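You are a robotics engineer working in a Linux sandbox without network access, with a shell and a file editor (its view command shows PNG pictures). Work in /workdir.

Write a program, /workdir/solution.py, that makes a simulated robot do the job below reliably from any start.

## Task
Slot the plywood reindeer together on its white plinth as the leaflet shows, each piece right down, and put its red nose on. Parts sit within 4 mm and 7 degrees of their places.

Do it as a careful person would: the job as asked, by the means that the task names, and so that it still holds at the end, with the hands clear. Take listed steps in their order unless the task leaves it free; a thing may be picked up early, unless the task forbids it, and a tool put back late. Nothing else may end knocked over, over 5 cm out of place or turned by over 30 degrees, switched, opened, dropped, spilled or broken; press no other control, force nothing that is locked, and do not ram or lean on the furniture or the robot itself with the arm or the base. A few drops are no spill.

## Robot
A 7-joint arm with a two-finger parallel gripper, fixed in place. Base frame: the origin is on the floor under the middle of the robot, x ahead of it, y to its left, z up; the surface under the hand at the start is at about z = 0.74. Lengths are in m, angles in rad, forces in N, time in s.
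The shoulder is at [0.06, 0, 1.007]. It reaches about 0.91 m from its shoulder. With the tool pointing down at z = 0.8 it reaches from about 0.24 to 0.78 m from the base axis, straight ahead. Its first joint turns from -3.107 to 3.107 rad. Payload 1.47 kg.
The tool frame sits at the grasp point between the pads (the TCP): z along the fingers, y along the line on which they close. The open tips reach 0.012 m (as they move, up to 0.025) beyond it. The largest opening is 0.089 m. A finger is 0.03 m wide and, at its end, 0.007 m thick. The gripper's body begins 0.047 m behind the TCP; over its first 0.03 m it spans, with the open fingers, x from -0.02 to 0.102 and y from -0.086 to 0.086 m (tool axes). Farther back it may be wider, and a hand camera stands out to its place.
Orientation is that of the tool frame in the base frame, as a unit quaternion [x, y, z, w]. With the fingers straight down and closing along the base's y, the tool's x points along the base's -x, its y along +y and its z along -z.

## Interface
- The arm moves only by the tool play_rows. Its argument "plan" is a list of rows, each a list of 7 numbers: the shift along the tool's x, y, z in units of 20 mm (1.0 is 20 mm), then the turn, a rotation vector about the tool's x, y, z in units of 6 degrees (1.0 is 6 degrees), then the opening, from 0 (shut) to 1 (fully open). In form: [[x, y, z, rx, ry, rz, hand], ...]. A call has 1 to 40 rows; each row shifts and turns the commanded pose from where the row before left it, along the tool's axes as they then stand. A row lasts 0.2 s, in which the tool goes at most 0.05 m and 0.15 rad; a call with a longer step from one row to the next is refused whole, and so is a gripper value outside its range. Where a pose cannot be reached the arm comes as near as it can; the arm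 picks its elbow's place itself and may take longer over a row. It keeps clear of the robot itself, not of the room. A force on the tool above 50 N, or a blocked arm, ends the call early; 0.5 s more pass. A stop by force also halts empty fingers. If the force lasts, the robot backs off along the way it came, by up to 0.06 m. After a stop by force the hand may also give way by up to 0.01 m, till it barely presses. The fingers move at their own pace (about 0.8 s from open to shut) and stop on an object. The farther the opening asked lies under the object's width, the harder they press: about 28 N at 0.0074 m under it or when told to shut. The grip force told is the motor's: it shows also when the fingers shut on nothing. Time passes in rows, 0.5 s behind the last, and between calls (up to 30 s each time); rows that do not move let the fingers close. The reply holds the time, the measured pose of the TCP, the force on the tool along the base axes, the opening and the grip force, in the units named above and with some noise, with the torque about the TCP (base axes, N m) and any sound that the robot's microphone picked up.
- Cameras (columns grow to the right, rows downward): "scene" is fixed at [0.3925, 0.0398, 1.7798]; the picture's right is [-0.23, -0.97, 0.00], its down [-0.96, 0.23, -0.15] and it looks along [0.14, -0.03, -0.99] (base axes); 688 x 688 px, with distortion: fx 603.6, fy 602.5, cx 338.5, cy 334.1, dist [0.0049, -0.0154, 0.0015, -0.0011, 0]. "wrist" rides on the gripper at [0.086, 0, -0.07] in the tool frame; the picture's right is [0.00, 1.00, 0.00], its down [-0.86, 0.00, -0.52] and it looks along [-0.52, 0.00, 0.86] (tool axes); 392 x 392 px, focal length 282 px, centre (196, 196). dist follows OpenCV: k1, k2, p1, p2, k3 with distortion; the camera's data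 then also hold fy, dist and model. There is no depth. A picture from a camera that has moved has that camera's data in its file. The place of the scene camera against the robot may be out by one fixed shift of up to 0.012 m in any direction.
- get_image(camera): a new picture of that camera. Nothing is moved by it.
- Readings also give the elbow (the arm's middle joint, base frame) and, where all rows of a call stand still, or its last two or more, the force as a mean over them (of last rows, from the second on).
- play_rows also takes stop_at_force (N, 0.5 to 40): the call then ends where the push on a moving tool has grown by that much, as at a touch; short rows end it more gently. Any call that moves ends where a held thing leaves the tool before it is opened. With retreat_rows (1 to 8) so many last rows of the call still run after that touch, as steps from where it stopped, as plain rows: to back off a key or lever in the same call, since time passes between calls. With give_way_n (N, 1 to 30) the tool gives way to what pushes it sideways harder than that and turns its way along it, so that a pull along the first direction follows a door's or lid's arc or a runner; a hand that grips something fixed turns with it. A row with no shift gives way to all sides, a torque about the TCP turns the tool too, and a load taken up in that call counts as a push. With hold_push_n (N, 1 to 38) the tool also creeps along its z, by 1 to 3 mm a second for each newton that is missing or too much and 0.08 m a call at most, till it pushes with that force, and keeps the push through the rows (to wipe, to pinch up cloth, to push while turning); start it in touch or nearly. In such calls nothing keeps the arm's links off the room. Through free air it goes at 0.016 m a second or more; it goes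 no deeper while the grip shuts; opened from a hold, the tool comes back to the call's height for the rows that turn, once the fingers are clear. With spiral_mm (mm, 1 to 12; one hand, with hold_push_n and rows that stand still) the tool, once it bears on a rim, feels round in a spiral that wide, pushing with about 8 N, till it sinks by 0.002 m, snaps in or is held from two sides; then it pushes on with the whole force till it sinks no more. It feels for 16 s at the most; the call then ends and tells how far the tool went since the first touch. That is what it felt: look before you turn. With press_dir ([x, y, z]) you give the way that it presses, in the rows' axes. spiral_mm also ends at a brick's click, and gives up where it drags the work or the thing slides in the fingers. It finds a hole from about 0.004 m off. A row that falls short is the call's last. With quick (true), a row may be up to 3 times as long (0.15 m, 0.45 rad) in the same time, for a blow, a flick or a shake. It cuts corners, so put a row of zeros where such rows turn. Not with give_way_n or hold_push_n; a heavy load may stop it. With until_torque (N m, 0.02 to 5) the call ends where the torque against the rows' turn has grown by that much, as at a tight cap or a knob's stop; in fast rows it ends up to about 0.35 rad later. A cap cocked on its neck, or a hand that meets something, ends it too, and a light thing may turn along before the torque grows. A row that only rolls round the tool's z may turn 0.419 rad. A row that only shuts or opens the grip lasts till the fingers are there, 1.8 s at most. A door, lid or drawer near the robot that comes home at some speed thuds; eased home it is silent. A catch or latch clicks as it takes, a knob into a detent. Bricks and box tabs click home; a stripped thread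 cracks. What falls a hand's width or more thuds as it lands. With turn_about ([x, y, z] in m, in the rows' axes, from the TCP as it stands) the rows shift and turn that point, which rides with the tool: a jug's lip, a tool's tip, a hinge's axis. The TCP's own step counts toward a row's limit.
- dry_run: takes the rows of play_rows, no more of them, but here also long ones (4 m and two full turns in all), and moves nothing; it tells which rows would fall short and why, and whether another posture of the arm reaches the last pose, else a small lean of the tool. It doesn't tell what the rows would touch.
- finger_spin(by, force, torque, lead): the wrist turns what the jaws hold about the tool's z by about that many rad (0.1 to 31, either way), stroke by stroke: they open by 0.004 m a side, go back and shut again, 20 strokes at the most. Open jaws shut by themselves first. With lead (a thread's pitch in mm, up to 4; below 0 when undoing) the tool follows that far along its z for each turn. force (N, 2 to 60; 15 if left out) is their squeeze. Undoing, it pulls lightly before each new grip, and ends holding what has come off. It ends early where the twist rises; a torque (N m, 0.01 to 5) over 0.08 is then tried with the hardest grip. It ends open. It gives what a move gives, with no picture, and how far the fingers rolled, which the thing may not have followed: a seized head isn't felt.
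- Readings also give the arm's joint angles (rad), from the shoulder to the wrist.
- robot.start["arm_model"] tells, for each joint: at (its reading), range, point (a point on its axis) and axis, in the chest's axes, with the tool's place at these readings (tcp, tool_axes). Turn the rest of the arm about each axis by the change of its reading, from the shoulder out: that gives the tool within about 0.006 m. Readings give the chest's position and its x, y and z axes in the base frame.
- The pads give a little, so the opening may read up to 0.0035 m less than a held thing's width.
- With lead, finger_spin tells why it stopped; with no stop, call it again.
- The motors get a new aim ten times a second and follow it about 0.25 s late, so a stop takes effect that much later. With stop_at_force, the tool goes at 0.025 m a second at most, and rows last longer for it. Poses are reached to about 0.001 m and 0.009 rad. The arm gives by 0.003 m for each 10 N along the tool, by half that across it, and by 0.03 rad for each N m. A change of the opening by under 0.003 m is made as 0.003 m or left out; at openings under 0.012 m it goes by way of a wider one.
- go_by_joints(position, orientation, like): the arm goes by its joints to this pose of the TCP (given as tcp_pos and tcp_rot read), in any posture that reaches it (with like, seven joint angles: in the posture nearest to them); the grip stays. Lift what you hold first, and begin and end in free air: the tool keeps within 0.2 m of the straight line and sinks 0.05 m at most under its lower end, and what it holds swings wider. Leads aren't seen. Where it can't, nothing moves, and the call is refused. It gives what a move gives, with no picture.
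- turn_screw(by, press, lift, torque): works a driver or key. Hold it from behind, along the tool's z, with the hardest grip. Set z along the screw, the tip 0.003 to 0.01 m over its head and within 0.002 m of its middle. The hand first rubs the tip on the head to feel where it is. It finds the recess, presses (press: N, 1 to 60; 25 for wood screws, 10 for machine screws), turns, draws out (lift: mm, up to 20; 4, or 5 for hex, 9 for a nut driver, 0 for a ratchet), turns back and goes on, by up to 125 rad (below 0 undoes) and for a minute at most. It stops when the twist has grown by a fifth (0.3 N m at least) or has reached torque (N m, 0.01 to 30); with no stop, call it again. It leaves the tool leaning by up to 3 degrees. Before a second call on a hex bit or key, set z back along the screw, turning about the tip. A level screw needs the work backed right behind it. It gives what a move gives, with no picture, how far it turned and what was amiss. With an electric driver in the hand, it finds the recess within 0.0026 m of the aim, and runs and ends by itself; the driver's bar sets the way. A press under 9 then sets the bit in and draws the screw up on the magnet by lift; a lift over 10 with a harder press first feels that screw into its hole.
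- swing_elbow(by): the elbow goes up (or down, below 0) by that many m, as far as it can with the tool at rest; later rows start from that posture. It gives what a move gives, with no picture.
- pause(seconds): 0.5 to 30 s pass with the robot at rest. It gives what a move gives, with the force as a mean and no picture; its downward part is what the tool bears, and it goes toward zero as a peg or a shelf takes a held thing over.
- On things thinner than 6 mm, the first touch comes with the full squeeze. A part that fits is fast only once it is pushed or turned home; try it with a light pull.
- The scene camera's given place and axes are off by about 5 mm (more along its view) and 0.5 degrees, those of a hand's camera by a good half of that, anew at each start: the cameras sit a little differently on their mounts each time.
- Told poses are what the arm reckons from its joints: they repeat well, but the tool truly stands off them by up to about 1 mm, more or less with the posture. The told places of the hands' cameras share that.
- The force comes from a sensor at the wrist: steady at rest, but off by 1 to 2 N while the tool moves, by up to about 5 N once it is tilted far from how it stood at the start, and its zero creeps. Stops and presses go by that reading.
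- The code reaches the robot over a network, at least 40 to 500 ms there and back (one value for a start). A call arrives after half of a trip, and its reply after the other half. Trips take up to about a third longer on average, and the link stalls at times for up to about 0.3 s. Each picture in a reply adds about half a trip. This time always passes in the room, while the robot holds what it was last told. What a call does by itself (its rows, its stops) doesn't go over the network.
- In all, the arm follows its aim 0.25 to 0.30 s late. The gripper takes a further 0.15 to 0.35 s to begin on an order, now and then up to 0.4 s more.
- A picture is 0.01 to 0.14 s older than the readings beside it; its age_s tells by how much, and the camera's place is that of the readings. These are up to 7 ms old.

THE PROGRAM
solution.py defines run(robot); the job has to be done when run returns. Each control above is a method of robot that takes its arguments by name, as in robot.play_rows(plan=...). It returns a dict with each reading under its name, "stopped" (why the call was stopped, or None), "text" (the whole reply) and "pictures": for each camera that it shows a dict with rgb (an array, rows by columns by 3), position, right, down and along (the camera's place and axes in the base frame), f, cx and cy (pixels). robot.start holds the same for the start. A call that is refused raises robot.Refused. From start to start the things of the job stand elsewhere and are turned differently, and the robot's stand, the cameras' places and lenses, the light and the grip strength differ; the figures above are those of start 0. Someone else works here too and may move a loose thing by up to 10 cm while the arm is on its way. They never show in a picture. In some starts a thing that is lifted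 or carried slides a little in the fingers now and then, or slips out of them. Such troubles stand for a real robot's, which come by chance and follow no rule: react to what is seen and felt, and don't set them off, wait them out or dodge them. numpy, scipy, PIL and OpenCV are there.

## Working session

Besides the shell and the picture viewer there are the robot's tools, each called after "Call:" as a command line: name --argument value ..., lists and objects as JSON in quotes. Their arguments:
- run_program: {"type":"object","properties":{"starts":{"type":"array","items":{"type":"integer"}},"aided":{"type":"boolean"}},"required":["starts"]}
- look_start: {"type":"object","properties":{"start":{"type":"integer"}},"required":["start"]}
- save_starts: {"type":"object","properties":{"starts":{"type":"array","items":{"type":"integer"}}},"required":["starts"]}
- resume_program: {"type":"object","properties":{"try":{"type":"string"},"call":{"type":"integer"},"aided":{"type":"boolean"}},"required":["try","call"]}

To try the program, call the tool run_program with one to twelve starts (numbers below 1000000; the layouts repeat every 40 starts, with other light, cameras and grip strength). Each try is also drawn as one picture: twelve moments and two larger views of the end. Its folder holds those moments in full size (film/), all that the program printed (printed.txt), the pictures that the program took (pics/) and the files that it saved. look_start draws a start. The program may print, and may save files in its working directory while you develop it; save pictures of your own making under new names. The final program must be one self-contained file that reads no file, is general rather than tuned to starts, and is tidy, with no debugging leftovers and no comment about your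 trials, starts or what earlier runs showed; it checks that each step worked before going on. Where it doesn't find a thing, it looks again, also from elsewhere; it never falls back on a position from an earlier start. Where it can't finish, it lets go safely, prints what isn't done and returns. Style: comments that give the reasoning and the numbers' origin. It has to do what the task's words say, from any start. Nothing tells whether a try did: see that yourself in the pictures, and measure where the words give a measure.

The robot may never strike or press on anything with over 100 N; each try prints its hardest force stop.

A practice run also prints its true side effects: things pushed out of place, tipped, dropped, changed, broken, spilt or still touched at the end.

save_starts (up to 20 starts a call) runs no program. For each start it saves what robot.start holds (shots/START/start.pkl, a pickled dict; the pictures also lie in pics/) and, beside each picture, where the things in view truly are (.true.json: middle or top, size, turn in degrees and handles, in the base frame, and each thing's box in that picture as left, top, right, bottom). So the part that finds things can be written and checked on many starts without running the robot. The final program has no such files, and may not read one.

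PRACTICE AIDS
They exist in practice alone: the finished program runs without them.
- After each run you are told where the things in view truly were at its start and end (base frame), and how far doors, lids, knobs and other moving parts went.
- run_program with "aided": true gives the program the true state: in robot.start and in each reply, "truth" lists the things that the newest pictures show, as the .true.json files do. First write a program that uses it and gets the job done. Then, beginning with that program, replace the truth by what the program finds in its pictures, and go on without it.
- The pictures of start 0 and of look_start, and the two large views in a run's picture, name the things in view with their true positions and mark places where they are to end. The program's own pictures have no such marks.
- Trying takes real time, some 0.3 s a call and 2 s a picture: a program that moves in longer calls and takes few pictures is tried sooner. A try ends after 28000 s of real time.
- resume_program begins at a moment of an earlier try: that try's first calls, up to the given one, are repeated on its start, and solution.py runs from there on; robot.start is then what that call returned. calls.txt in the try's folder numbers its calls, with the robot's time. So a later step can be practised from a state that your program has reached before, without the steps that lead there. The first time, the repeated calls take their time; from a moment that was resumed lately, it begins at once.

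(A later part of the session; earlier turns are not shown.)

View /workdir/m.png

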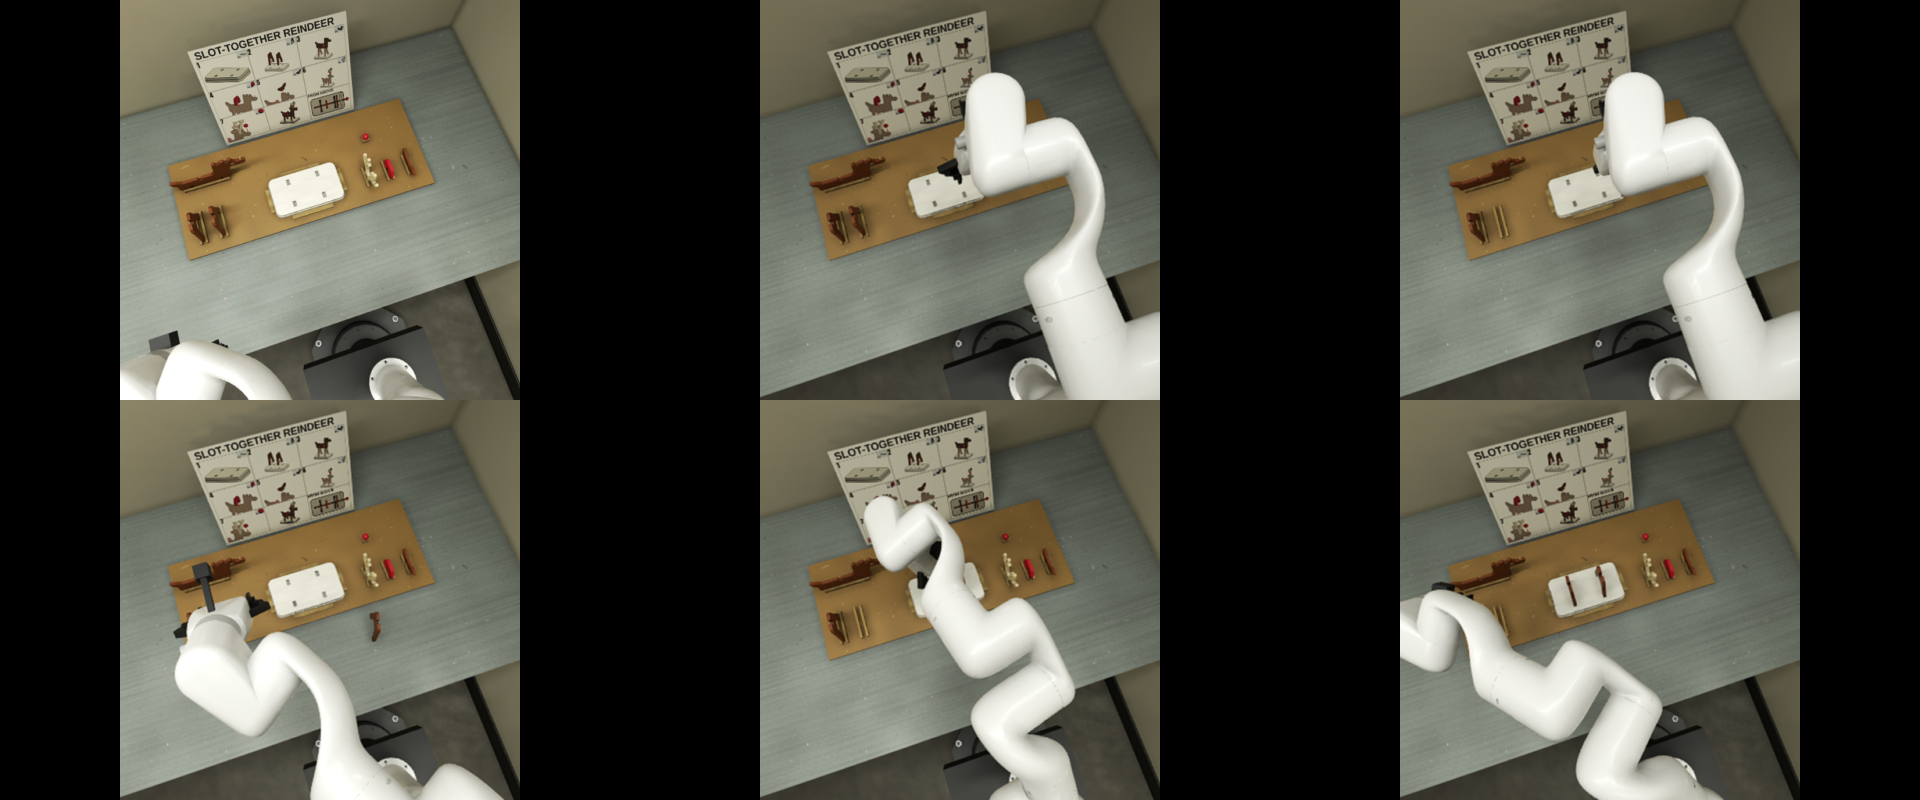

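```bash
cd /workdir && cat src/f_job.py
```

```text
# --------------------------------------------------------------------------------------------------
# The job
# --------------------------------------------------------------------------------------------------

TABLE = 740.0  # roughly, as the task gives it; the board's height is measured
HIGH = TABLE + 360  # up here the hand is well over the reindeer and the leaflet (both 270 mm)
HOME = hand_pose((560, 0, HIGH), 180)
PARKED = hand_pose((430, 0, HIGH + 40), 180)  # a hand's breadth and more from the antlers
SURE = 0.55  # of a thing's edges, 0.7 to 0.95 agree with a right pose and under 0.45 with a wrong
GONE = 0.35  # with a smaller share, a thing is not where it was
TOUCH = 4.0  # N: twice the force reading's error while the tool moves
AIM = 10.0  # how far over the mouth of its slot a piece is aimed
# The slots' chamfers take in a piece that is 2 mm off, so a miss is tried again in such steps.
RETRIES = [(0, 0), (0, 0), (2, 0), (-2, 0), (0, 2), (0, -2)]
STEPS = 80  # the job takes 16 steps if all goes well, and a slip adds two to five
PATIENCE = 8  # so many setbacks without a piece being lifted, and there is nothing left to try


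class Job:
    def __init__(self, robot):
        self.arm = Arm(robot)
        self.board, self.plinth, self.pieces = make_kit()
        self.body, self.nose = self.pieces[2], self.pieces[-1]
        self.eyes = Eyes(self.board, [self.plinth, *self.pieces])
        self.seated = []
        self.surveys = 0
        self.unsure = True  # whether things may have moved since the last survey
        self.nose_stand = None  # where the nose stood at first, upright on a peg
        self.first_hold = None  # the picture of a piece just gripped, and its pose in the hand then
        self.setbacks = 0  # since a piece was last lifted
        self.failed = []  # holds at which taking a piece has just failed
        self.lifts = []  # the holds of all lifts since a piece was last seated

    def space(self, without=None, at_need=False):
        return Space(self.board, self.plinth, self.eyes.others(without), self.arm.shoulder, at_need)

    @property
    def held(self):
        return next((piece for piece in self.pieces if piece.held), None)

    def route(self, goal):
        """A way round everything to goal, with the fingers as they are and whatever they hold."""
        piece = self.held
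        load = apply(piece.pose, piece.skin) if piece else None
        return self.space(piece).route(self.arm.pose, goal, self.arm.width, load)

    def go(self, goal):
        self.untangle()
        path = self.route(goal)
        if path is None or not self.arm.can_follow(path):
            raise NoWay("there is no clear way")
        self.arm.follow(path)
        # Ways are planned with the elbow up, but the arm picks its place by itself.
        sag = self.space(self.held).posture(goal)[0][2] - self.arm.elbow[2]
        if sag > 60:
            self.arm.raise_elbow(sag)

    def rise(self):
        """Takes the hand up over everything; straight up and gently if it is hemmed in, and by the
        joints if one of them is at its end."""
        arm = self.arm
        if self.board.pose is None or arm.pose[2, 3] > HIGH - 20:
            return
        top = self.space(self.held).within_reach(raised(arm.pose, HIGH - arm.pose[2, 3]))
        path = self.route(top)
        try:
            if path:
                arm.follow(path)
            elif arm.straight(top, 5, touch=2 * TOUCH):
                raise Setback("the hand is caught")
        except FellShort:
            arm.unfold(top)

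    def go_home(self):
        self.rise()
        self.arm.unfold(HOME)

    def untangle(self):
        if self.arm.tangled and not self.held:
            self.go_home()

    # Looking --------------------------------------------------------------------------------------

    def survey(self):
        """Pictures of the whole work place from 460 mm up. The camera zigzags, since from places
        in one line a plate can look edge on in all pictures. Every other survey is taken from
        other places, to see what the last had hidden."""
        self.go_home()
        self.arm.grip(OPEN)
        self.surveys += 1
        pictures = []
        for index, y in enumerate(np.linspace(-400, 400, 6)):
            near = (index + self.surveys) % 2
            self.arm.unfold(view_pose((470 if near else 590, y, TABLE), 460, 180, 0))
            pictures.append(self.arm.picture())
        self.arm.unfold(HOME)
        return pictures

    def look_at(self, thing, count, pitches=(5, 25, 40, 55)):
        """Pictures from count places that show much of the thing and lie well apart. From 125 mm
        before the thing, a pixel spans half a millimetre and the fingers stay clear of it."""
        arm, space, (points, areas) = self.arm, self.space(), thing.patches
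        points, areas = apply(thing.pose, points), areas @ thing.pose[:3, :3].T
        distance = 125 + 1.1 * thing.shapes[0].radius
        places = lattice((distance, distance + 70), np.arange(0, 360, 30), pitches)
        views = np.array([view_pose(thing.place, *place) for place in places])
        strains = space.strain(views)
        usable = [i for i in np.flatnonzero(strains < np.inf)
                  if all(space.clear(views[i], opening, 20) for opening in (OPEN, 0))]
        views, eyes = views[usable], apply(views[usable], self.eyes.mount[:3, 3])
        others, outside = self.eyes.others(thing), points + 1.5 * unit(areas)
        shown = np.array([np.maximum(dot(areas, unit(eye - points)), 0)
                          @ ~self.eyes.hidden(view, outside, others) / norm(eye - thing.place)
                          for view, eye in zip(views, eyes)])
        worth = np.sqrt(shown / shown.max(initial=1e-9)) - 0.003 * strains[usable]
        pictures = []
        while len(pictures) < count and (worth > 0).any():
            turns = abs(swing_and_spin(views)[1] - swing_and_spin(arm.pose)[1])
            best = np.where(worth > 0, worth * (1 - 0.002 * turns), -1).argmax()
            try:
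                self.go(views[best])
            except NoWay:
                worth[best] = 0
                continue
            if arm.opening < OPEN:
                arm.grip(OPEN)  # so that the fingers are out of the picture's middle
            pictures.append(arm.picture())
            apart = angle_between(eyes - thing.place, eyes[best] - thing.place)
            worth = worth * ramp(apart, 10, 60)
        return pictures

    def find_plinth(self, pictures):
        """Finds the plinth anywhere on the board; what is built on it goes along."""
        eyes, plinth, before = self.eyes, self.plinth, self.plinth.pose
        eyes.find_slab(plinth, pictures, self.board.pose[2, 3] + PLINTH_HEIGHT)
        if eyes.fit([plinth], pictures, [5, 5, 10, 0.03, 0.03, 2], (8, 4, 2)) < SURE:
            plinth.pose = before
            raise Setback("cannot find the plinth")
        for piece in self.seated:
            piece.pose = plinth.pose @ inv(before) @ piece.pose
        self.board.pose[2, 3] = plinth.pose[2, 3] - PLINTH_HEIGHT

    def search(self, piece, pictures, around=None):
        """Searches the pictures for the piece: at its seat, and all over the table or round about
        a point. The places tried are 7 mm apart, so that no 9 mm ply falls between them."""
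        space, before = self.space(piece), piece.pose
        heights = space.table + np.arange(5, 250, 7)
        places = lattice(np.arange(200, 950, 7), np.arange(-750, 750, 7), heights)
        x, y, _ = apply(inv(self.board.pose), places).T
        keep = (abs(x) < TABLE_END) & ((y < 165) | (abs(x) > 310))  # not in the leaflet
        # Only the reindeer stands higher than the tallest piece.
        over_plinth = norm((places - self.plinth.place)[:, :2], axis=1) < 150
        keep &= (places[:, 2] < space.table + 130) | over_plinth
        if around is not None:
            keep &= norm(places - around, axis=1) < 130
        lots = self.eyes.guesses(piece, pictures, places[keep])
        if piece.parent is self.plinth or piece.parent in self.seated:
            lots.append(((piece.parent.pose @ piece.seat)[None], np.array([2, 2, 6, 4, 4, 2])))
        found = self.eyes.search(piece, pictures, lots, space.bears) > SURE
        piece.pose = piece.pose if found else before
        return found

    def find_pieces(self, pictures):
        """Checks all pieces, and searches for those that are not where they were: the largest
        first, since a small one would also fit on a large one of its colour."""
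        for piece in sorted(self.pieces, key=lambda piece: -len(piece.skin)):
            before = piece.pose
            there = before is not None and self.fit(piece, pictures, 1.5, 1, (3, 2)) > GONE
            piece.pose = before
            if not there:
                self.search(piece, pictures)
                self.seated = [other for other in self.seated if other is not piece]

    def get_bearings(self):
        """Calibrates the camera, and finds the board, the plinth and the pieces."""
        eyes, board = self.eyes, self.board
        pictures = self.survey()
        if eyes.calibrate(pictures) < SURE:
            raise Setback("cannot find the fingers in the pictures")
        eyes.find_slab(board, pictures, TABLE + BOARD_THICKNESS)
        eyes.balance_white(pictures)
        self.find_plinth(pictures)
        eyes.fit([board], pictures, [5, 5, 0.01, 0.01, 0.01, 2], (8, 4, 2))
        # What is fixed to the board shares its pose, and so follows when its height is corrected.
        eyes.things.append(make_leaflet(board))
        self.find_pieces(pictures)
        eyes.things.append(make_racks(board, self.plinth, self.pieces))
        self.nose_stand = None if self.nose.pose is None else self.nose.place

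    def look_round(self):
        if self.plinth.pose is None:
            return self.get_bearings()
        pictures = self.survey()
        if self.measure_reindeer(pictures) < GONE:
            self.find_plinth(pictures)
        self.find_pieces(pictures)

    def fit(self, piece, pictures, shift, turn, reaches=(4, 2)):
        """Fits a piece whose pose is known to about shift and turn. Gives the share of its edges
        that agree. The nose's outline does not tell how it is turned."""
        sigma = np.r_[np.broadcast_to(shift, 3), np.full(3, turn if piece.flat else 0.01)]
        return self.eyes.fit([piece], pictures, sigma, reaches, pose(piece.place))

    def refine(self, piece, pictures):
        return self.fit(piece, pictures, 3, 3, (8, 4, 2)) > SURE

    def measure_reindeer(self, pictures):
        """Fits what is built so far, as one; then the body alone, which has play on the legs."""
        fit, built = self.eyes.fit, [self.plinth, *self.seated]
        agreement = fit(built, pictures, [1, 1, 0.7, 0.1, 0.1, 0.3], (4, 2))
        if self.body in self.seated:
            play = [0.7, 0.5, 0.3, 0.5, 0.2, 0.5]
            agreement = min(agreement, fit([self.body], pictures, play, (3, 2)))
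        self.board.pose[2, 3] = self.plinth.pose[2, 3] - PLINTH_HEIGHT
        return agreement

    def measure(self, piece, pictures):
        """Whether the piece is in the pictures, about where it was thought to be."""
        if norm((piece.place - self.plinth.place)[:2]) < 150:
            self.measure_reindeer(pictures)
        if not self.refine(piece, pictures):
            return False
        # A piece that fell may have jostled its neighbours.
        for other in self.missing:
            before = other.pose
            near = before is not None and norm(other.place - piece.place) < 100
            if near and other is not piece and not self.refine(other, pictures):
                other.pose = before
        # A plate that lies flat tells the height of the floor just there, for the fingertips' sake.
        error = self.space(piece).heights(piece.place[None])[0] - PLY / 2
        if abs(error) < 4 and abs(piece.pose[2, 1]) > 0.998:
            self.board.pose[2, 3] += error
        return True

    def locate(self, piece):
        """Measures the piece from close by. If it is not there, searches round about, and looks
        again from more sides."""
        for count in () if piece.pose is None else (2, 4, 4):
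            pictures, expected = self.look_at(piece, count), piece.place
            if self.measure(piece, pictures):
                return
            if not (pictures and self.search(piece, pictures, expected)) and count > 2:
                break
        piece.pose = None
        raise Setback(f"cannot find the {piece.name}")

    def is_seated(self, piece):
        """Right down (1.5 mm), and well within the 4 mm and 7 degrees that the task allows."""
        error = inv(piece.parent.pose @ piece.seat @ piece.twins) @ piece.pose
        shift = apply(error, piece.middle) - piece.middle
        turn = norm(twist_of(error)[:, 3:], axis=1) * piece.flat
        return ((norm(shift, axis=1) < 3) & (shift[:, 2] < 1.5) & (turn < 5)).any()

    def note_hold(self, piece):
        """Looks how a piece that was just gripped sits in the fingers. If they have closed on a
        plate's thickness, they have turned its faces in line with the pads."""
        if piece.flat and self.arm.width < PLY + 1:
            pads, normal = pose((0, 0, fingertip(PLY) - 5)), piece.pose[:3, 1]
            turn = turn_between(normal, np.array([0, np.copysign(1, normal[1]), 0]))
            piece.pose = pads @ twisted([0, 0, 0, *turn]) @ inv(pads) @ piece.pose
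            piece.pose[1, 3] = 0
        picture = self.arm.picture()
        self.fit_in_hand(piece, picture)
        self.first_hold = picture, piece.pose

    def track(self, piece):
        """Looks how the held piece sits in the fingers now, and gives the picture."""
        picture = self.arm.picture()
        first_picture, piece.pose = self.first_hold
        piece.pose = self.eyes.find_slide(piece, first_picture, picture) @ piece.pose
        self.fit_in_hand(piece, picture)
        return picture

    def fit_in_hand(self, piece, picture):
        """Only a plate that is held by its edges shows well enough to be moved far by the fit."""
        play = 1.5 if piece.flat and self.arm.width > PLY + 3 else 0.15
        turn = np.array([0.4, 1.5 * play, 0.4]) * (1 if piece.flat else 0.01)
        self.eyes.fit([piece], [picture], [play, 0.5, play, *turn], about=pose((0, 0, 15)))

    # Handling -------------------------------------------------------------------------------------

    def choose(self, piece, planner):
        """The best transfer for which there is a clear way that the arm can follow, if any."""
        space = self.space()
        for transfer in islice(planner.transfers(), 25):
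            grip, opening = transfer.grip, transfer.grip.width + GAP
            start, end = piece.pose @ grip.pose, transfer.target @ grip.pose
            there = space.route(self.arm.pose, space.gate(start, opening), opening)
            onward = there and planner.space.route(
                pose(planner.lift) @ start, raised(end, self.hover(piece, transfer)),
                grip.width, apply(inv(grip.pose), piece.skin))
            last = raised(end, transfer.short)
            if onward and self.arm.can_follow([*there, start, start, *onward, last]):
                return transfer
        return None

    @staticmethod
    def hover(piece, transfer):
        return piece.travel + HOVER if transfer.seats else HOVER

    def take(self, piece, grip, lift):
        """Grips the piece and lifts it. Gives whether it sits in the fingers as planned."""
        arm = self.arm
        self.failed.append(grip.hold)
        arm.grip(grip.width + GAP)
        gate = inv(piece.pose) @ self.space().gate(piece.pose @ grip.pose, arm.opening)
        self.go(piece.pose @ gate)
        # The arm's own error changes with its posture, so the last look is taken from here.
        if self.fit(piece, [arm.picture()], [0.7, 0.7, 0.4], 0.5) < GONE:
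            raise Setback(f"lost sight of the {piece.name}")
        goal = piece.pose @ grip.pose
        arm.straight(piece.pose @ gate)
        if arm.straight(goal, 5, touch=1.5 * TOUCH):
            # Close to the goal, it is the table under the fingertips: they come just off it.
            if norm(arm.pose[:3, 3] - goal[:3, 3]) > 3:
                raise Setback("the fingers met something on their way in")
            arm.straight(raised(arm.pose, 1))
        arm.grip(0)
        play = 2 if grip.width == PLY else 6  # the pads give up to 3.5 mm on edges and on the ball
        if not PLY - 2 < arm.width < grip.width + play:
            raise Setback(f"the fingers closed to {arm.width:.0f} mm, not {grip.width:.0f}")
        # The pads draw the piece into their middle.
        off = (inv(arm.pose) @ goal)[:3, 3] * [1, 0, 1]
        piece.pose, piece.held = pose(off) @ inv(grip.pose), True
        self.note_hold(piece)
        width = arm.width
        arm.straight(pose(lift) @ arm.pose, 6)
        if arm.width < width - 1:  # it was wedged, and has turned as it came free
            self.note_hold(piece)
        self.setbacks, self.failed = 0, []
        self.lifts.append(grip.hold)
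        return arm.width > grip.width - play

    def push(self, piece, planner):
        """Gently pushes a piece that cannot be gripped where it lies."""
        arm, self.failed, self.lifts = self.arm, [], []
        arm.grip(0)
        for start, end in islice(planner.pushes(), 10):
            with suppress(NoWay):
                self.go(self.space().gate(start, 0))
                if arm.straight(start, 5, touch=1.5 * TOUCH):
                    raise Setback("the fingers met something on their way in")
                arm.straight(end, 3, touch=2 * TOUCH)
                piece.pose = pose((arm.pose - start)[:3, 3] * [1, 1, 0]) @ piece.pose
                return self.withdraw()
        raise Setback(f"there is no room to take the {piece.name}")

    def deliver(self, piece, transfer):
        self.track(piece)
        self.go(raised(transfer.target @ inv(piece.pose), self.hover(piece, transfer)))
        (self.insert if transfer.seats else self.set_down)(piece, transfer)

    def lower(self, goal, lowest):
        """Goes down over goal till the piece touches, but no lower than lowest."""
        return self.arm.straight(raised(goal, lowest[2, 3] - goal[2, 3]), 3, touch=TOUCH)

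    def insert(self, piece, transfer):
        """Lowers the piece into its slot, gently; after a miss it looks and tries again."""
        def is_in():
            """Two crossed slots guide the piece both ways only when it is well past half way.
            From there, as in a mortise or on the peg, it slides home by its own weight."""
            return arm.pose[2, 3] - goal[2, 3] < max(piece.travel / 2 - 3, 5)

        arm, twin = self.arm, inv(piece.parent.pose @ piece.seat) @ transfer.target
        arm.straight(raised(arm.pose, AIM - HOVER), 5, touch=TOUCH)
        for offset in RETRIES:
            if self.measure_reindeer([self.track(piece)]) < GONE:
                raise Setback("the reindeer is not as it was")
            seat = piece.parent.pose @ pose((*offset, 0)) @ piece.seat @ twin
            goal = seat @ inv(piece.pose)
            arm.straight(raised(goal, piece.travel + 5), 5, touch=TOUCH)
            # A piece can only have slid down, so it touches before the hand is as low as planned.
            touched = self.lower(goal, raised(seat @ transfer.grip.pose, transfer.short))
            # The mortises have no chamfer. Feeling round would twist a piece held off its middle.
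            if touched and not is_in() and piece.kind == "legs":
                arm.feel_for_hole()
            if is_in() or not touched:
                return self.release(piece, seat)
            arm.straight(raised(arm.pose, AIM), 5)
        raise Setback(f"cannot get the {piece.name} to go in")

    def set_down(self, piece, transfer):
        self.track(piece)
        goal = transfer.target @ inv(piece.pose)
        self.arm.straight(raised(goal, LIFT), 5, touch=TOUCH)
        lowest = raised(transfer.target @ transfer.grip.pose, transfer.short - 0.5)
        touched = self.lower(goal, lowest)
        self.release(piece, raised(self.arm.pose @ piece.pose, 0 if touched else -transfer.short))

    def release(self, piece, place):
        piece.pose, piece.held = place, False
        self.withdraw()

    def withdraw(self):
        """Lets go of whatever is between the fingers, and draws the hand back along them."""
        arm = self.arm
        if arm.opening < arm.width - 2:
            arm.grip(arm.width + GAP)
        arm.straight(self.space().gate(arm.pose, arm.opening), 10)

    def put_aside(self, piece):
        """Sets a held piece down on the bare table, to be taken anew."""
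        self.go_home()
        self.track(piece)
        grip, planner = Grip(inv(piece.pose), self.arm.width), Planner(piece, self.space(piece))
        for transfer in islice(planner.ways_to_set_down([grip], HOME @ piece.pose), 8):
            with suppress(NoWay):
                return self.deliver(piece, transfer)
        raise Setback(f"there is no room to set the {piece.name} down")

    def back_off(self, setback):
        """Notes whether the piece is lost, and takes an empty hand out of the way."""
        piece, self.unsure = self.held, True
        self.setbacks += 1
        if piece and (isinstance(setback, Slipped) or self.arm.width < PLY / 2):
            piece.pose, piece.held = None, False
        if not self.held and self.plinth.pose is not None and self.arm.pose[2, 3] < HIGH - 20:
            with suppress(Setback):
                self.withdraw()

    # Step by step ---------------------------------------------------------------------------------

    @property
    def missing(self):
        return [piece for piece in self.pieces if piece not in self.seated]

    def advance(self, piece):
        """Ticks the piece off if it is seen to be in its seat; else moves it there, or nearer."""
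        self.locate(piece)
        if self.is_seated(piece):
            self.seated.append(piece)
            self.lifts = []
            return
        if not piece.flat and (self.nose_stand is None or norm(piece.place - self.nose_stand) > 6):
            # Off its stand the nose may lie anyhow, and its flat shows best from low down.
            pictures = self.look_at(piece, 2) + self.look_at(piece, 4, pitches=(55, 68))
            self.eyes.find_axis(piece, pictures)
        self.untangle()
        # A hold that has been used three times leads nowhere.
        failed = self.failed + [hold for hold in self.lifts if self.lifts.count(hold) >= 3]
        for at_need in (False, True):
            planner = Planner(piece, self.space(piece, at_need), failed)
            transfer = self.choose(piece, planner)
            if transfer:
                break
        if transfer is None:
            self.push(piece, planner)
        elif self.take(piece, transfer.grip, planner.lift):
            self.deliver(piece, transfer)

    def inspect(self):
        """Looks at the whole reindeer once more, since a piece may have moved an earlier one."""
        pictures = self.look_at(self.body, 3)
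        self.measure_reindeer(pictures)
        for piece in self.pieces:
            if self.fit(piece, pictures, 1, 1) < GONE or not self.is_seated(piece):
                self.seated.remove(piece)
        return not self.missing

    def step(self):
        """Does the next thing that is due. Gives whether the reindeer is finished."""
        if self.held:
            self.put_aside(self.held)
        elif self.unsure:
            self.look_round()
            self.unsure = False
        elif self.missing:
            self.advance(self.missing[0])
        else:
            return self.inspect()
        return False

    def finish(self):
        """Leaves the hand empty and clear of everything."""
        with suppress(Setback):
            if self.held:
                self.put_aside(self.held)
        with suppress(Setback):
            self.rise()
            self.arm.unfold(PARKED)


def run(robot):
    job = Job(robot)
    for _ in range(STEPS):
        try:
            if job.step():
                break
        except Setback as setback:
            print(f"Setback: {setback}")
            job.back_off(setback)
            if job.setbacks == PATIENCE:
                break
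    job.finish()
    if job.missing:
        print("Not done. Not in place:", ", ".join(piece.name for piece in job.missing))
    else:
        print("The reindeer is finished.")
```

```bash
cd /workdir && cp solution.py solution_final1.py && cp -r src src_bak6 && cat > last.py <<'EOF'
import cv2,glob,sys,numpy as np
rows=[]
for r in sys.argv[1:]:
    fs=sorted(glob.glob(f'runs/{r}/pics/*_wrist.png'),key=lambda f:int(f.split('/')[-1].split('_')[0]))[-3:]
    ims=[cv2.imread(f) for f in fs]
    cv2.putText(ims[0],r,(5,20),0,0.6,(0,255,255),2)
    rows.append(np.vstack(ims))
cv2.imwrite('m.png',np.hstack(rows))
EOF
python3 last.py 039_start37 039_start141 039_start142 039_start143 039_start147
```

```text
(no output)
```

View /workdir/m.png

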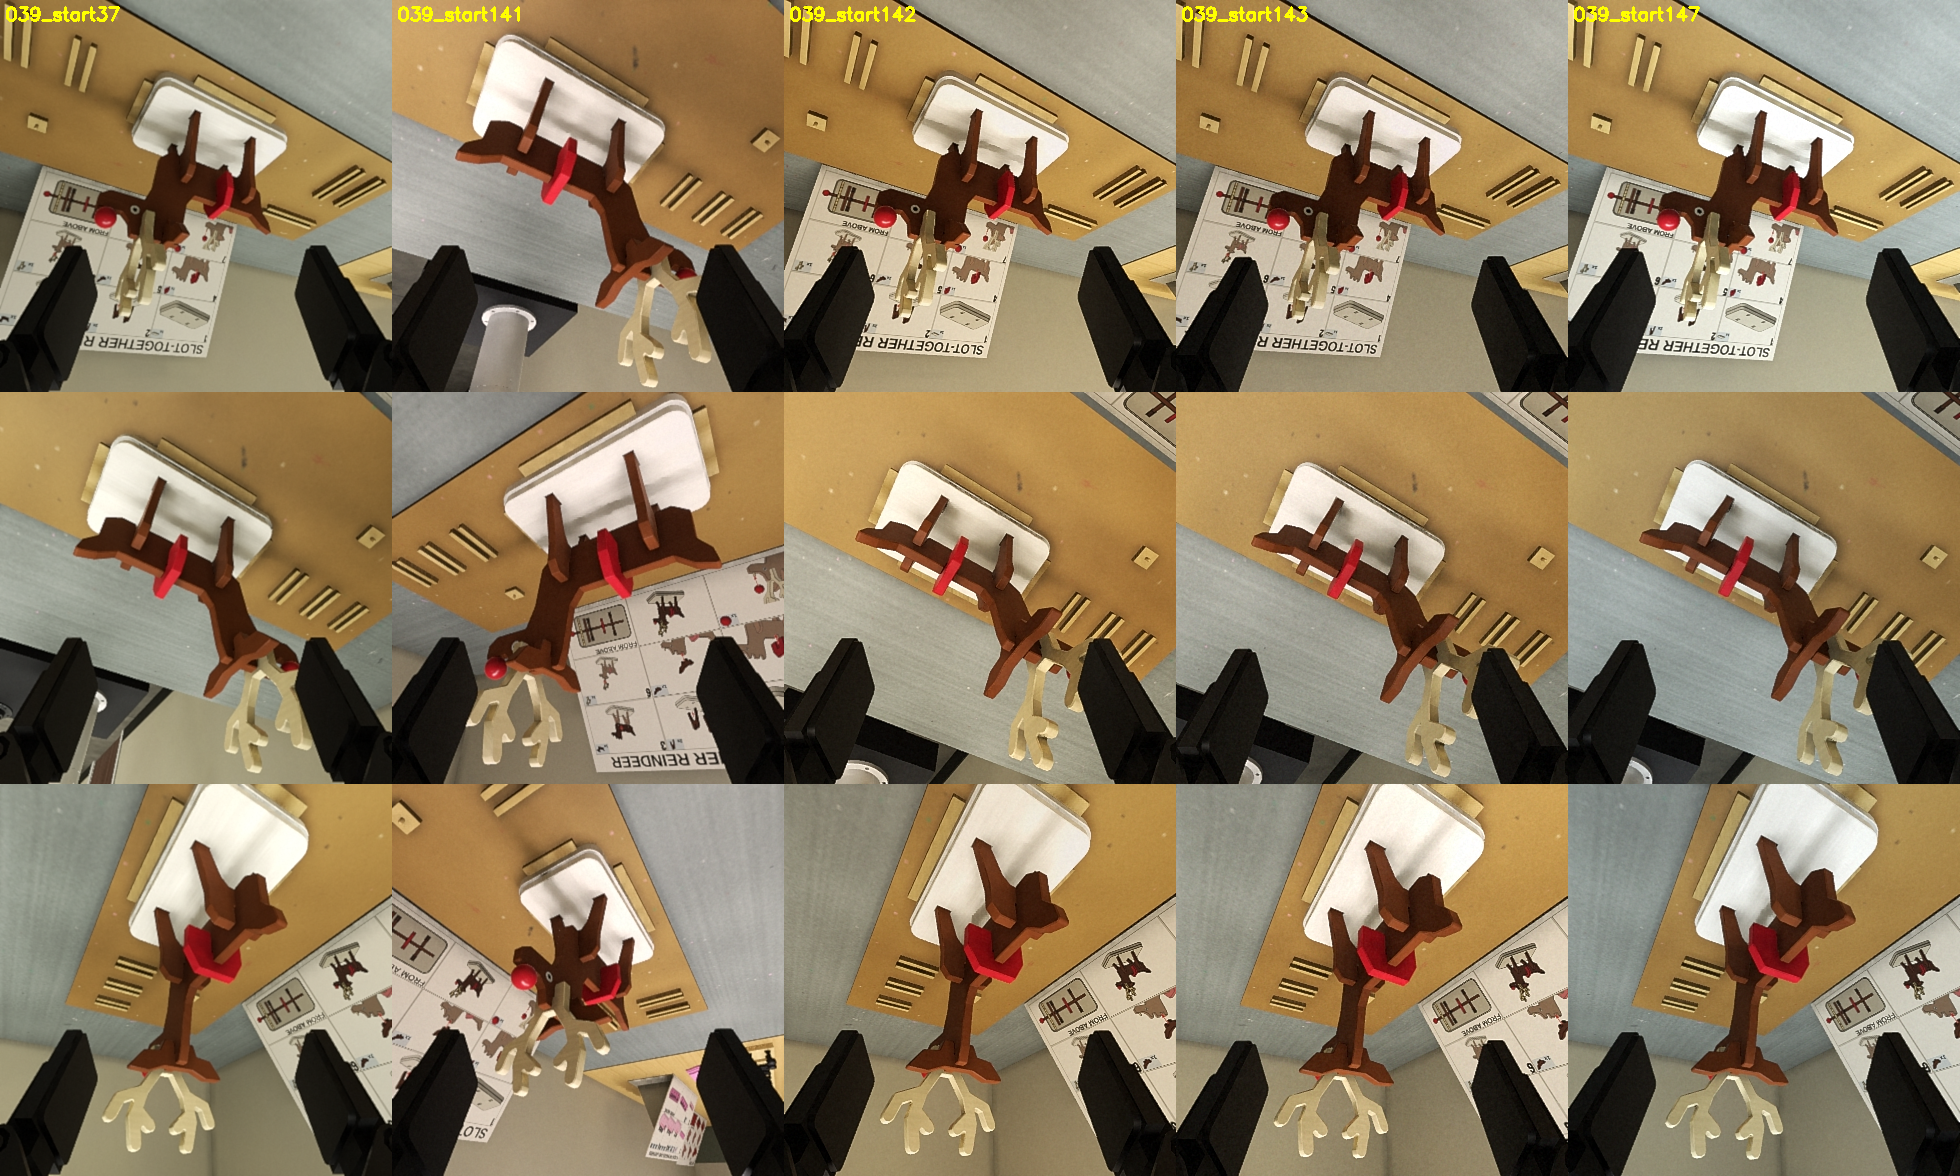

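```bash
cd /workdir && cat harness.py && cat lg.sh br.sh && cat src/d_arm.py
```

```text
# ================================ development harness (not part of the final program) ================
import pickle, time, traceback, functools
_DROP = globals().get('_DROP', {})
np.set_printoptions(precision=1, suppress=True, linewidth=200)
_S = {'job': None, 'robot': None, 'pics': [], 'depth': 0, 'truth': None, 'log': None, 'calls': 0}
def _say(*a):
    print(f"{_S['job'].arm.reply['t'] if _S['job'] else 0:6.1f} c{_S['calls']:<3d}" + ' ' * _S['depth'], *a, file=_S['log'], flush=True)
def _things(t): return t['things'] if isinstance(t, dict) else t
class _Proxy:
    def __init__(s, r): s._r = r
    def __getattr__(s, k):
        v = getattr(s._r, k)
        if not callable(v) or isinstance(v, type): return v
        def f(**kw):
            out = v(**kw); _S['calls'] += 1
            if k == 'get_image': _S['raw'] = out
            if k in ('play_rows', 'go_by_joints', 'swing_elbow'): _S.setdefault('joints', []).append([_S['calls'], out['t'], *out['joint angles'], *out['tcp_pos'], *out['elbow']])
            if any('out of reach' in x for x in out): _say('!short', [out[x] for x in out if 'out of reach' in x][0][:150])
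            if out.get('truth') is not None and k == 'get_image': _S['truth'] = _things(out['truth'])
            if out.get('stopped'): _say('!stopped', out['stopped'][:90], np.array(out['ft_force']))
            if 'sound' in out['text'].lower() or 'heard' in out['text'].lower(): _say('!sound', [l for l in out['text'].split('\n') if 'sound' in l.lower() or 'heard' in l.lower()])
            if k == 'dry_run' and 'every row' not in out['text']: _say('!dry', out['text'][:300].replace('\n', ' '))
            return out
        return f
def _state():
    j = _S['job']
    return dict(things={t.name: (None if t.pose is None else t.pose.copy(), t.held) for t in [j.board, *j.eyes.things]}, mount=j.eyes.mount.copy(), white=j.eyes.white.copy(), seated=[p.name for p in j.seated],
                racks=next((t.solids for t in j.eyes.things if t.name == 'racks'), None) and [(b.loops[0], b.half * 2, b.frame) for b in next(t.solids for t in j.eyes.things if t.name == 'racks')])
_picture = Arm.picture
def _pic(self):
    p = _picture(self); raw = dict(_S['raw']['pictures']['wrist']); raw['png'] = cv2.imencode('.png', raw.pop('rgb'))[1].tobytes()
    p.index = len(_S['pics'])
    _S['pics'].append(dict(raw=raw, tool=self.pose, width=self.width, truth=_S['truth'], state=_state(), call=_S['calls']))
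    return p
Arm.picture = _pic
def _d(T):
    sw, sp = swing_and_spin(T); return f"{T[:3,3]} spin{sp:.0f} lean{norm(sw):.0f}"
def _where(t):
    if t.pose is None: return f'{t.name}: ?'
    T = t.pose_at(_S['job'].arm.pose); c = apply(T, (t.skin.min(0) + t.skin.max(0)) / 2)
    s = f"{t.name}{'*' * t.held}: {c} yaw{heading(T[:3,0]):.1f} tilt{angle_between(T[:3,2], UP):.1f}"
    tr = [x for x in _S['truth'] or [] if t.name.split()[-1] in x['name'].split()[-1]]
    if tr:
        x = min(tr, key=lambda x: norm(np.array(x['centre']) * 1000 - c)); s += f" err{c - np.array(x['centre']) * 1000} T:yaw{x.get('yaw')} tilt{x.get('tilt')}"
    return s
def _fmt(a):
    if isinstance(a, Planner): return 'planner'
    if isinstance(a, Thing): return a.name
    if isinstance(a, Picture): return f'#{a.index}'
    if isinstance(a, Transfer): return f"<{'SEAT' if a.seats else 'REST'} {_fmt(a.grip)} to {_d(a.target @ a.grip.pose)}>"
    if isinstance(a, Grip): return f"grip(w{a.width:.0f} c{a.cost:.0f} tip{apply(a.pose, [0, 0, fingertip(a.width)])} z{(10 * a.pose[:3,2]).round()})"
    if isinstance(a, np.ndarray): return _d(a) if a.shape == (4, 4) else str(a) if a.size < 8 else f'arr{a.shape}'
    if isinstance(a, (list, tuple)): return '[' + ' '.join(map(_fmt, a)) + ']' if len(a) < 20 else f'list{len(a)}'
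    if isinstance(a, float): return f'{a:.2f}'
    return str(a)
def _trace(cls, name, enter=True, after=None, args=None):
    if not hasattr(cls, name): return
    f = getattr(cls, name)
    @functools.wraps(f)
    def g(self, *a, **k):
        head = name + '(' + ', '.join(map(_fmt, a[:args])) + ''.join(f', {x}={_fmt(y)}' for x, y in k.items() if x != 'about') + ')'
        if enter: _say(head)
        _S['depth'] += 1; t0 = time.process_time()
        try: out = f(self, *a, **k)
        except Exception as e:
            _S['depth'] -= 1; _say(name if enter else head, 'RAISED', repr(e)); raise
        _S['depth'] -= 1; dt = time.process_time() - t0
        if out is not None or not enter or after: _say(name if enter else head, '->', _fmt(out), f'({dt:.1f}s)' if dt > 1 else '', after(self, *a) if after else '')
        return out
    setattr(cls, name, g)
for n in ('look_round', 'take', 'insert', 'set_down', 'release', 'put_aside', 'inspect', 'push', 'finish'): _trace(Job, n)
for n in ('is_seated', 'look_at', 'survey'): _trace(Job, n, False)
_trace(Job, 'choose', False, args=1)
_trace(Arm, 'feel_for_hole', False, after=lambda s: s.reply['text'][-200:].replace('\n', ' ') * 0 + str(s.pose[:3, 3]))
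_trace(Arm, 'raise_elbow', False)
_trace(Eyes, 'find_axis', False, after=lambda s, p, *a: _where(p))
_trace(Job, 'locate', after=lambda s, p, *a: _where(p))
_trace(Job, 'track', False, after=lambda s, p, *a: f"slid{(p.place - apply(s.first_hold[1], p.middle))} {twist_of(inv(s.first_hold[1]) @ p.pose)[3:]} {_where(p)}")
_trace(Eyes, 'search', False, after=lambda s, p, *a: _where(p), args=2)
_trace(Arm, 'grip', False, after=lambda s, *a: f'{s.width:.1f}')
_fit = Eyes.fit
def _fit2(self, group, pictures, sigma, *a, **k):
    import sys
    before = [t.pose for t in group]; out = _fit(self, group, pictures, sigma, *a, **k)
    if sys._getframe(1).f_code.co_name != 'search':
        t = group[0]; m = twist_of(inv(before[0]) @ t.pose); m[:3] = apply(t.pose, t.middle) - apply(before[0], t.middle)
        _say(f"fit {t.name}{'+' * (len(group) - 1)} {_fmt(pictures)} {out:.2f} moved{m}")
    return out
Eyes.fit = _fit2
_follow = Arm.follow
def _follow2(self, path, touch=None, *a, **k):
    out = _follow(self, path, touch, *a, **k)
    if touch: _say('guarded', out, 'off', self.pose[:3, 3] - path[-1][:3, 3], np.array(self.reply['ft_force']))
    return out
Arm.follow = _follow2
_rng = np.random.default_rng(); _dropped = set()
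_go = Job.go
def _go2(self, goal):
    p = self.held
    if p and p.name not in _dropped:
        _dropped.add(p.name)
        if _rng.random() < _DROP.get(p.kind, _DROP.get('all', 0)):
            arm = self.arm; path = self.route(goal) or [arm.pose]; f = float(np.clip(_rng.uniform(-0.1, 1.1), 0, 1))
            k = int(f * len(path)); path = [arm.pose, *path, path[-1], path[-1], path[-1]][:k + 4]
            rows = arm.rows(path)
            for r in rows[k:]: r[6] = (arm.width + 3.5) / OPEN
            for i in range(0, len(rows), 40): arm.reply = arm.robot.play_rows(plan=rows[i:i + 40])
            arm.reply = arm.robot.pause(seconds=0.7); arm.grip(0); _say('FORCED DROP', p.name, round(f, 2), _d(arm.pose))
            raise Slipped(f'forced drop of {p.name} at {f:.2f}')
    return _go(self, goal)
Job.go = _go2
_init = Job.__init__
def _init2(self, robot):
    st = globals().get('_RESUME')
    if st:
        robot.start.setdefault('arm_model', {'point': [[0, 0, 0]] * 2}); robot.start.setdefault('chest position', [0, 0, 0])
    _init(self, robot); _S['job'] = self
    if st:
        j = self; j.arm.shoulder = np.array(st['shoulder']); j.arm.opening = j.arm.width; _S['calls'] = st['call']
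        j.eyes.things += [make_leaflet(j.board), Thing('racks', 'board', [], [Prism(o, t, np.array(f)) for o, t, f in st['racks']])]
        for t in [j.board, *j.eyes.things]:
            T, t.held = st['things'][t.name]; t.pose = None if T is None else np.array(T)
        for t in j.eyes.things[-2:]: t.pose = j.board.pose
        j.eyes.mount = np.array(st['mount']); j.eyes.white = np.array(st['white']); j.seated = [p for p in j.pieces if p.name in st['seated']]
        j.nose_stand = apply(j.plinth.pose, [225, 105, -9]) if 0 else np.array(j.plinth.pose[:3, 3]) + [105, -225, -9.3]
Job.__init__ = _init2
_step = Job.step
def _step2(self):
    if any(p.name == _DROP.get('stop') for p in self.seated): return True
    return _step(self)
Job.step = _step2
_run = run
def run(robot):
    _S['log'] = open('log.txt', 'w'); _S['robot'] = robot; t0 = time.process_time()
    try: _run(_Proxy(robot))
    except Exception:
        _say(traceback.format_exc()); print(traceback.format_exc()[-600:])
    finally:
        _say('END cpu', round(time.process_time() - t0)); 
        pickle.dump(dict(pics=_S['pics'], final=_state(), joints=np.array(_S.get('joints', [])), shoulder=_S['job'].arm.shoulder), open('rec.pkl', 'wb'))
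#!/bin/bash
# lg.sh run from to : compact log
awk -v a=${2:-0} -v b=${3:-99999} '$1+0>=a && $1+0<=b' runs/$1/log.txt | grep -v -E "is_seated.*False|grip\(.*None  (1[78]|9\.2|8\.8|88)|locate\(|look_at|take\(|insert\(|release\(|guarded False" | sed -e 's/stopped in row/row/; s/; the commanded.*\[/ [/; s/  */ /g' | cut -c1-${4:-190}
#!/bin/bash
# br.sh run from to: brief log
./lg.sh $1 ${2:-0} ${3:-99999} ${4:-170} | grep -v -E "c[0-9]+ fit |take -> True|survey|grip\(|force on the tool changed|set_down\(|look_round|slid\[ ?-?0\.[0-9]? +-?0\.[0-9]? +-?0\.[0-9]? ?\]|is_seated" | sed -e 's/ -> None//; s/T:yaw[-0-9.]*/T/'


# --------------------------------------------------------------------------------------------------
# Moving
# --------------------------------------------------------------------------------------------------

OPEN = 88.8  # the widest opening


class Setback(Exception):
    """A step did not work. The job goes on from a new look at things."""


class Slipped(Setback):
    """What the hand held has left it."""


class FellShort(Setback):
    """The arm could not follow a path to its end."""


class NoWay(Setback):
    """No clear way was found; the arm has not moved."""


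def hand_pose(place, yaw, lean=0):
    """Fingers down; at yaw 180 they close along y and the camera is on the far side. A lean tips
    the hand toward the camera's side, which lowers the camera."""
    return pose(place, z=yaw, y=180 - lean)


def view_pose(target, distance, yaw, pitch):
    """The tool's pose when the camera looks at target, pitch degrees off straight down."""
    camera = pose(target, z=yaw, y=180 - pitch) @ pose((0, 0, -distance), z=90)
    return camera @ inv(MOUNT)


def swing_and_spin(T):
    """The tool's attitude as a swing away from straight down, and a spin about the upright that
    is counted from 'camera away from the robot', where the last joint is in mid range."""
    swing = turn_between(-UP, T[..., :3, 2])
    x_axis = Rotation.from_rotvec(-swing, degrees=True).apply(T[..., :3, 0].copy())
    return swing, wrap(heading(x_axis) - heading(T[..., :3, 3]))


def between(a, b, step):
    """Poses from a (left out) to b, at most step mm and 7 degrees apart (a row may turn 8.6). The
    hand never spins through 'camera toward the robot', where the last joint has its ends."""
    ends = []
    for T in (a, b):
        swing, spin = swing_and_spin(T)
        ends.append(np.r_[T[:3, 3], swing, 180 + spin + heading(T[:3, 3])])
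    change = ends[1] - ends[0]
    count = int(max(norm(change[:3]) / step, (norm(change[3:6]) + abs(change[6])) / 7)) + 1
    return [twisted(v[:6]) @ hand_pose((0, 0, 0), v[6]) for v in np.linspace(*ends, count + 1)[1:]]


class Arm:
    """The robot's calls, in millimetres and poses."""

    def __init__(self, robot):
        self.robot, self.reply = robot, robot.start
        second_joint = robot.start["arm_model"]["point"][1]
        self.shoulder = 1000 * np.add(robot.start["chest position"], second_joint)
        self.opening = OPEN  # as asked for

    @property
    def pose(self):
        T = pose(1000 * np.array(self.reply["tcp_pos"]))
        T[:3, :3] = Rotation.from_quat(self.reply["tcp_rot"]).as_matrix()
        return T

    @property
    def width(self):
        return 1000 * self.reply["width"]

    @property
    def elbow(self):
        return 1000 * np.array(self.reply["elbow"])

    @property
    def tangled(self):
        """Whether the wrist has flipped over, or a rolling joint is within 1 rad of its ends."""
        angles = self.reply["joint angles"]
        return angles[5] < 0 or max(map(abs, angles[:5:2])) > 2.05

    def call(self, control, **arguments):
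        try:
            return getattr(self.robot, control)(**arguments)
        except self.robot.Refused as refusal:
            raise NoWay(f"{control} was refused: {refusal}") from None

    def rows(self, path):
        poses = np.array([self.pose, *path])
        steps = twist_of(inv(poses[:-1]) @ poses[1:]) / [20, 20, 20, 6, 6, 6]  # the rows' units
        return [[*map(float, step), float(self.opening / OPEN)] for step in steps]

    def can_follow(self, path):
        """Asks the robot whether all of the path is in reach; one call takes 40 rows."""
        path = [path[i] for i in np.unique(np.linspace(0, len(path) - 1, 40).round().astype(int))]
        return "every row is in reach" in self.call("dry_run", plan=self.rows(path))["text"]

    def play(self, rows, **guard):
        """Gives whether the guard ended the rows; any other stop is a setback."""
        for first in range(0, len(rows), 40):
            self.reply = self.call("play_rows", plan=rows[first:first + 40], **guard)
            stopped = self.reply["stopped"]
            if stopped and "left the tool" in stopped:
                raise Slipped("the piece slipped out of the fingers")
            if stopped and not guard:
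                raise Setback(stopped)
            if stopped:
                return True
        return False

    def follow(self, path, touch=None):
        """Goes along the path and comes to rest; two more rows make up for the arm's lag. With
        touch (N) it goes slowly and stops at that force; gives whether it did."""
        rows = self.rows([*path, path[-1], path[-1]])
        touched = self.play(rows, stop_at_force=touch) if touch else self.play(rows)
        if not touched and norm(self.pose[:3, 3] - path[-1][:3, 3]) > 12:
            raise FellShort("the arm fell short of its goal")
        return touched

    def straight(self, goal, step=15, touch=None):
        return self.follow(between(self.pose, goal, step), touch)

    def feel_for_hole(self):
        """Presses down lightly and feels round in a spiral, 4 mm wide."""
        down = (-self.pose[2, :3]).tolist()
        self.play(self.rows([self.pose] * 3), hold_push_n=6, spiral_mm=4, press_dir=down)

    def grip(self, opening):
        """A single row that does not move the arm lasts till the fingers are there."""
        self.opening = min(opening, OPEN)
        self.play([[0, 0, 0, 0, 0, 0, float(self.opening / OPEN)]])

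    def unfold(self, goal):
        """Goes to goal by the joints, into the posture that has the elbow up and all joints in mid
        range. On straight paths the arm picks its own posture, which drifts toward their ends."""
        bearing = float(np.radians(heading(goal[:3, 3])))
        turn = Rotation.from_matrix(goal[:3, :3]).as_quat()
        self.reply = self.call("go_by_joints", position=(goal[:3, 3] / 1000).tolist(),
                               orientation=turn.tolist(), like=[bearing, 0, 0, 2, 0, 1, bearing])
        if self.reply["stopped"]:
            raise Setback(self.reply["stopped"])
        self.reply = self.call("pause", seconds=0.5)

    def raise_elbow(self, height):
        self.reply = self.call("swing_elbow", by=float(height / 1000))

    def picture(self):
        raw = self.call("get_image", camera="wrist")["pictures"]["wrist"]
        return Picture(raw, self.pose[:3, 3], self.width)
```

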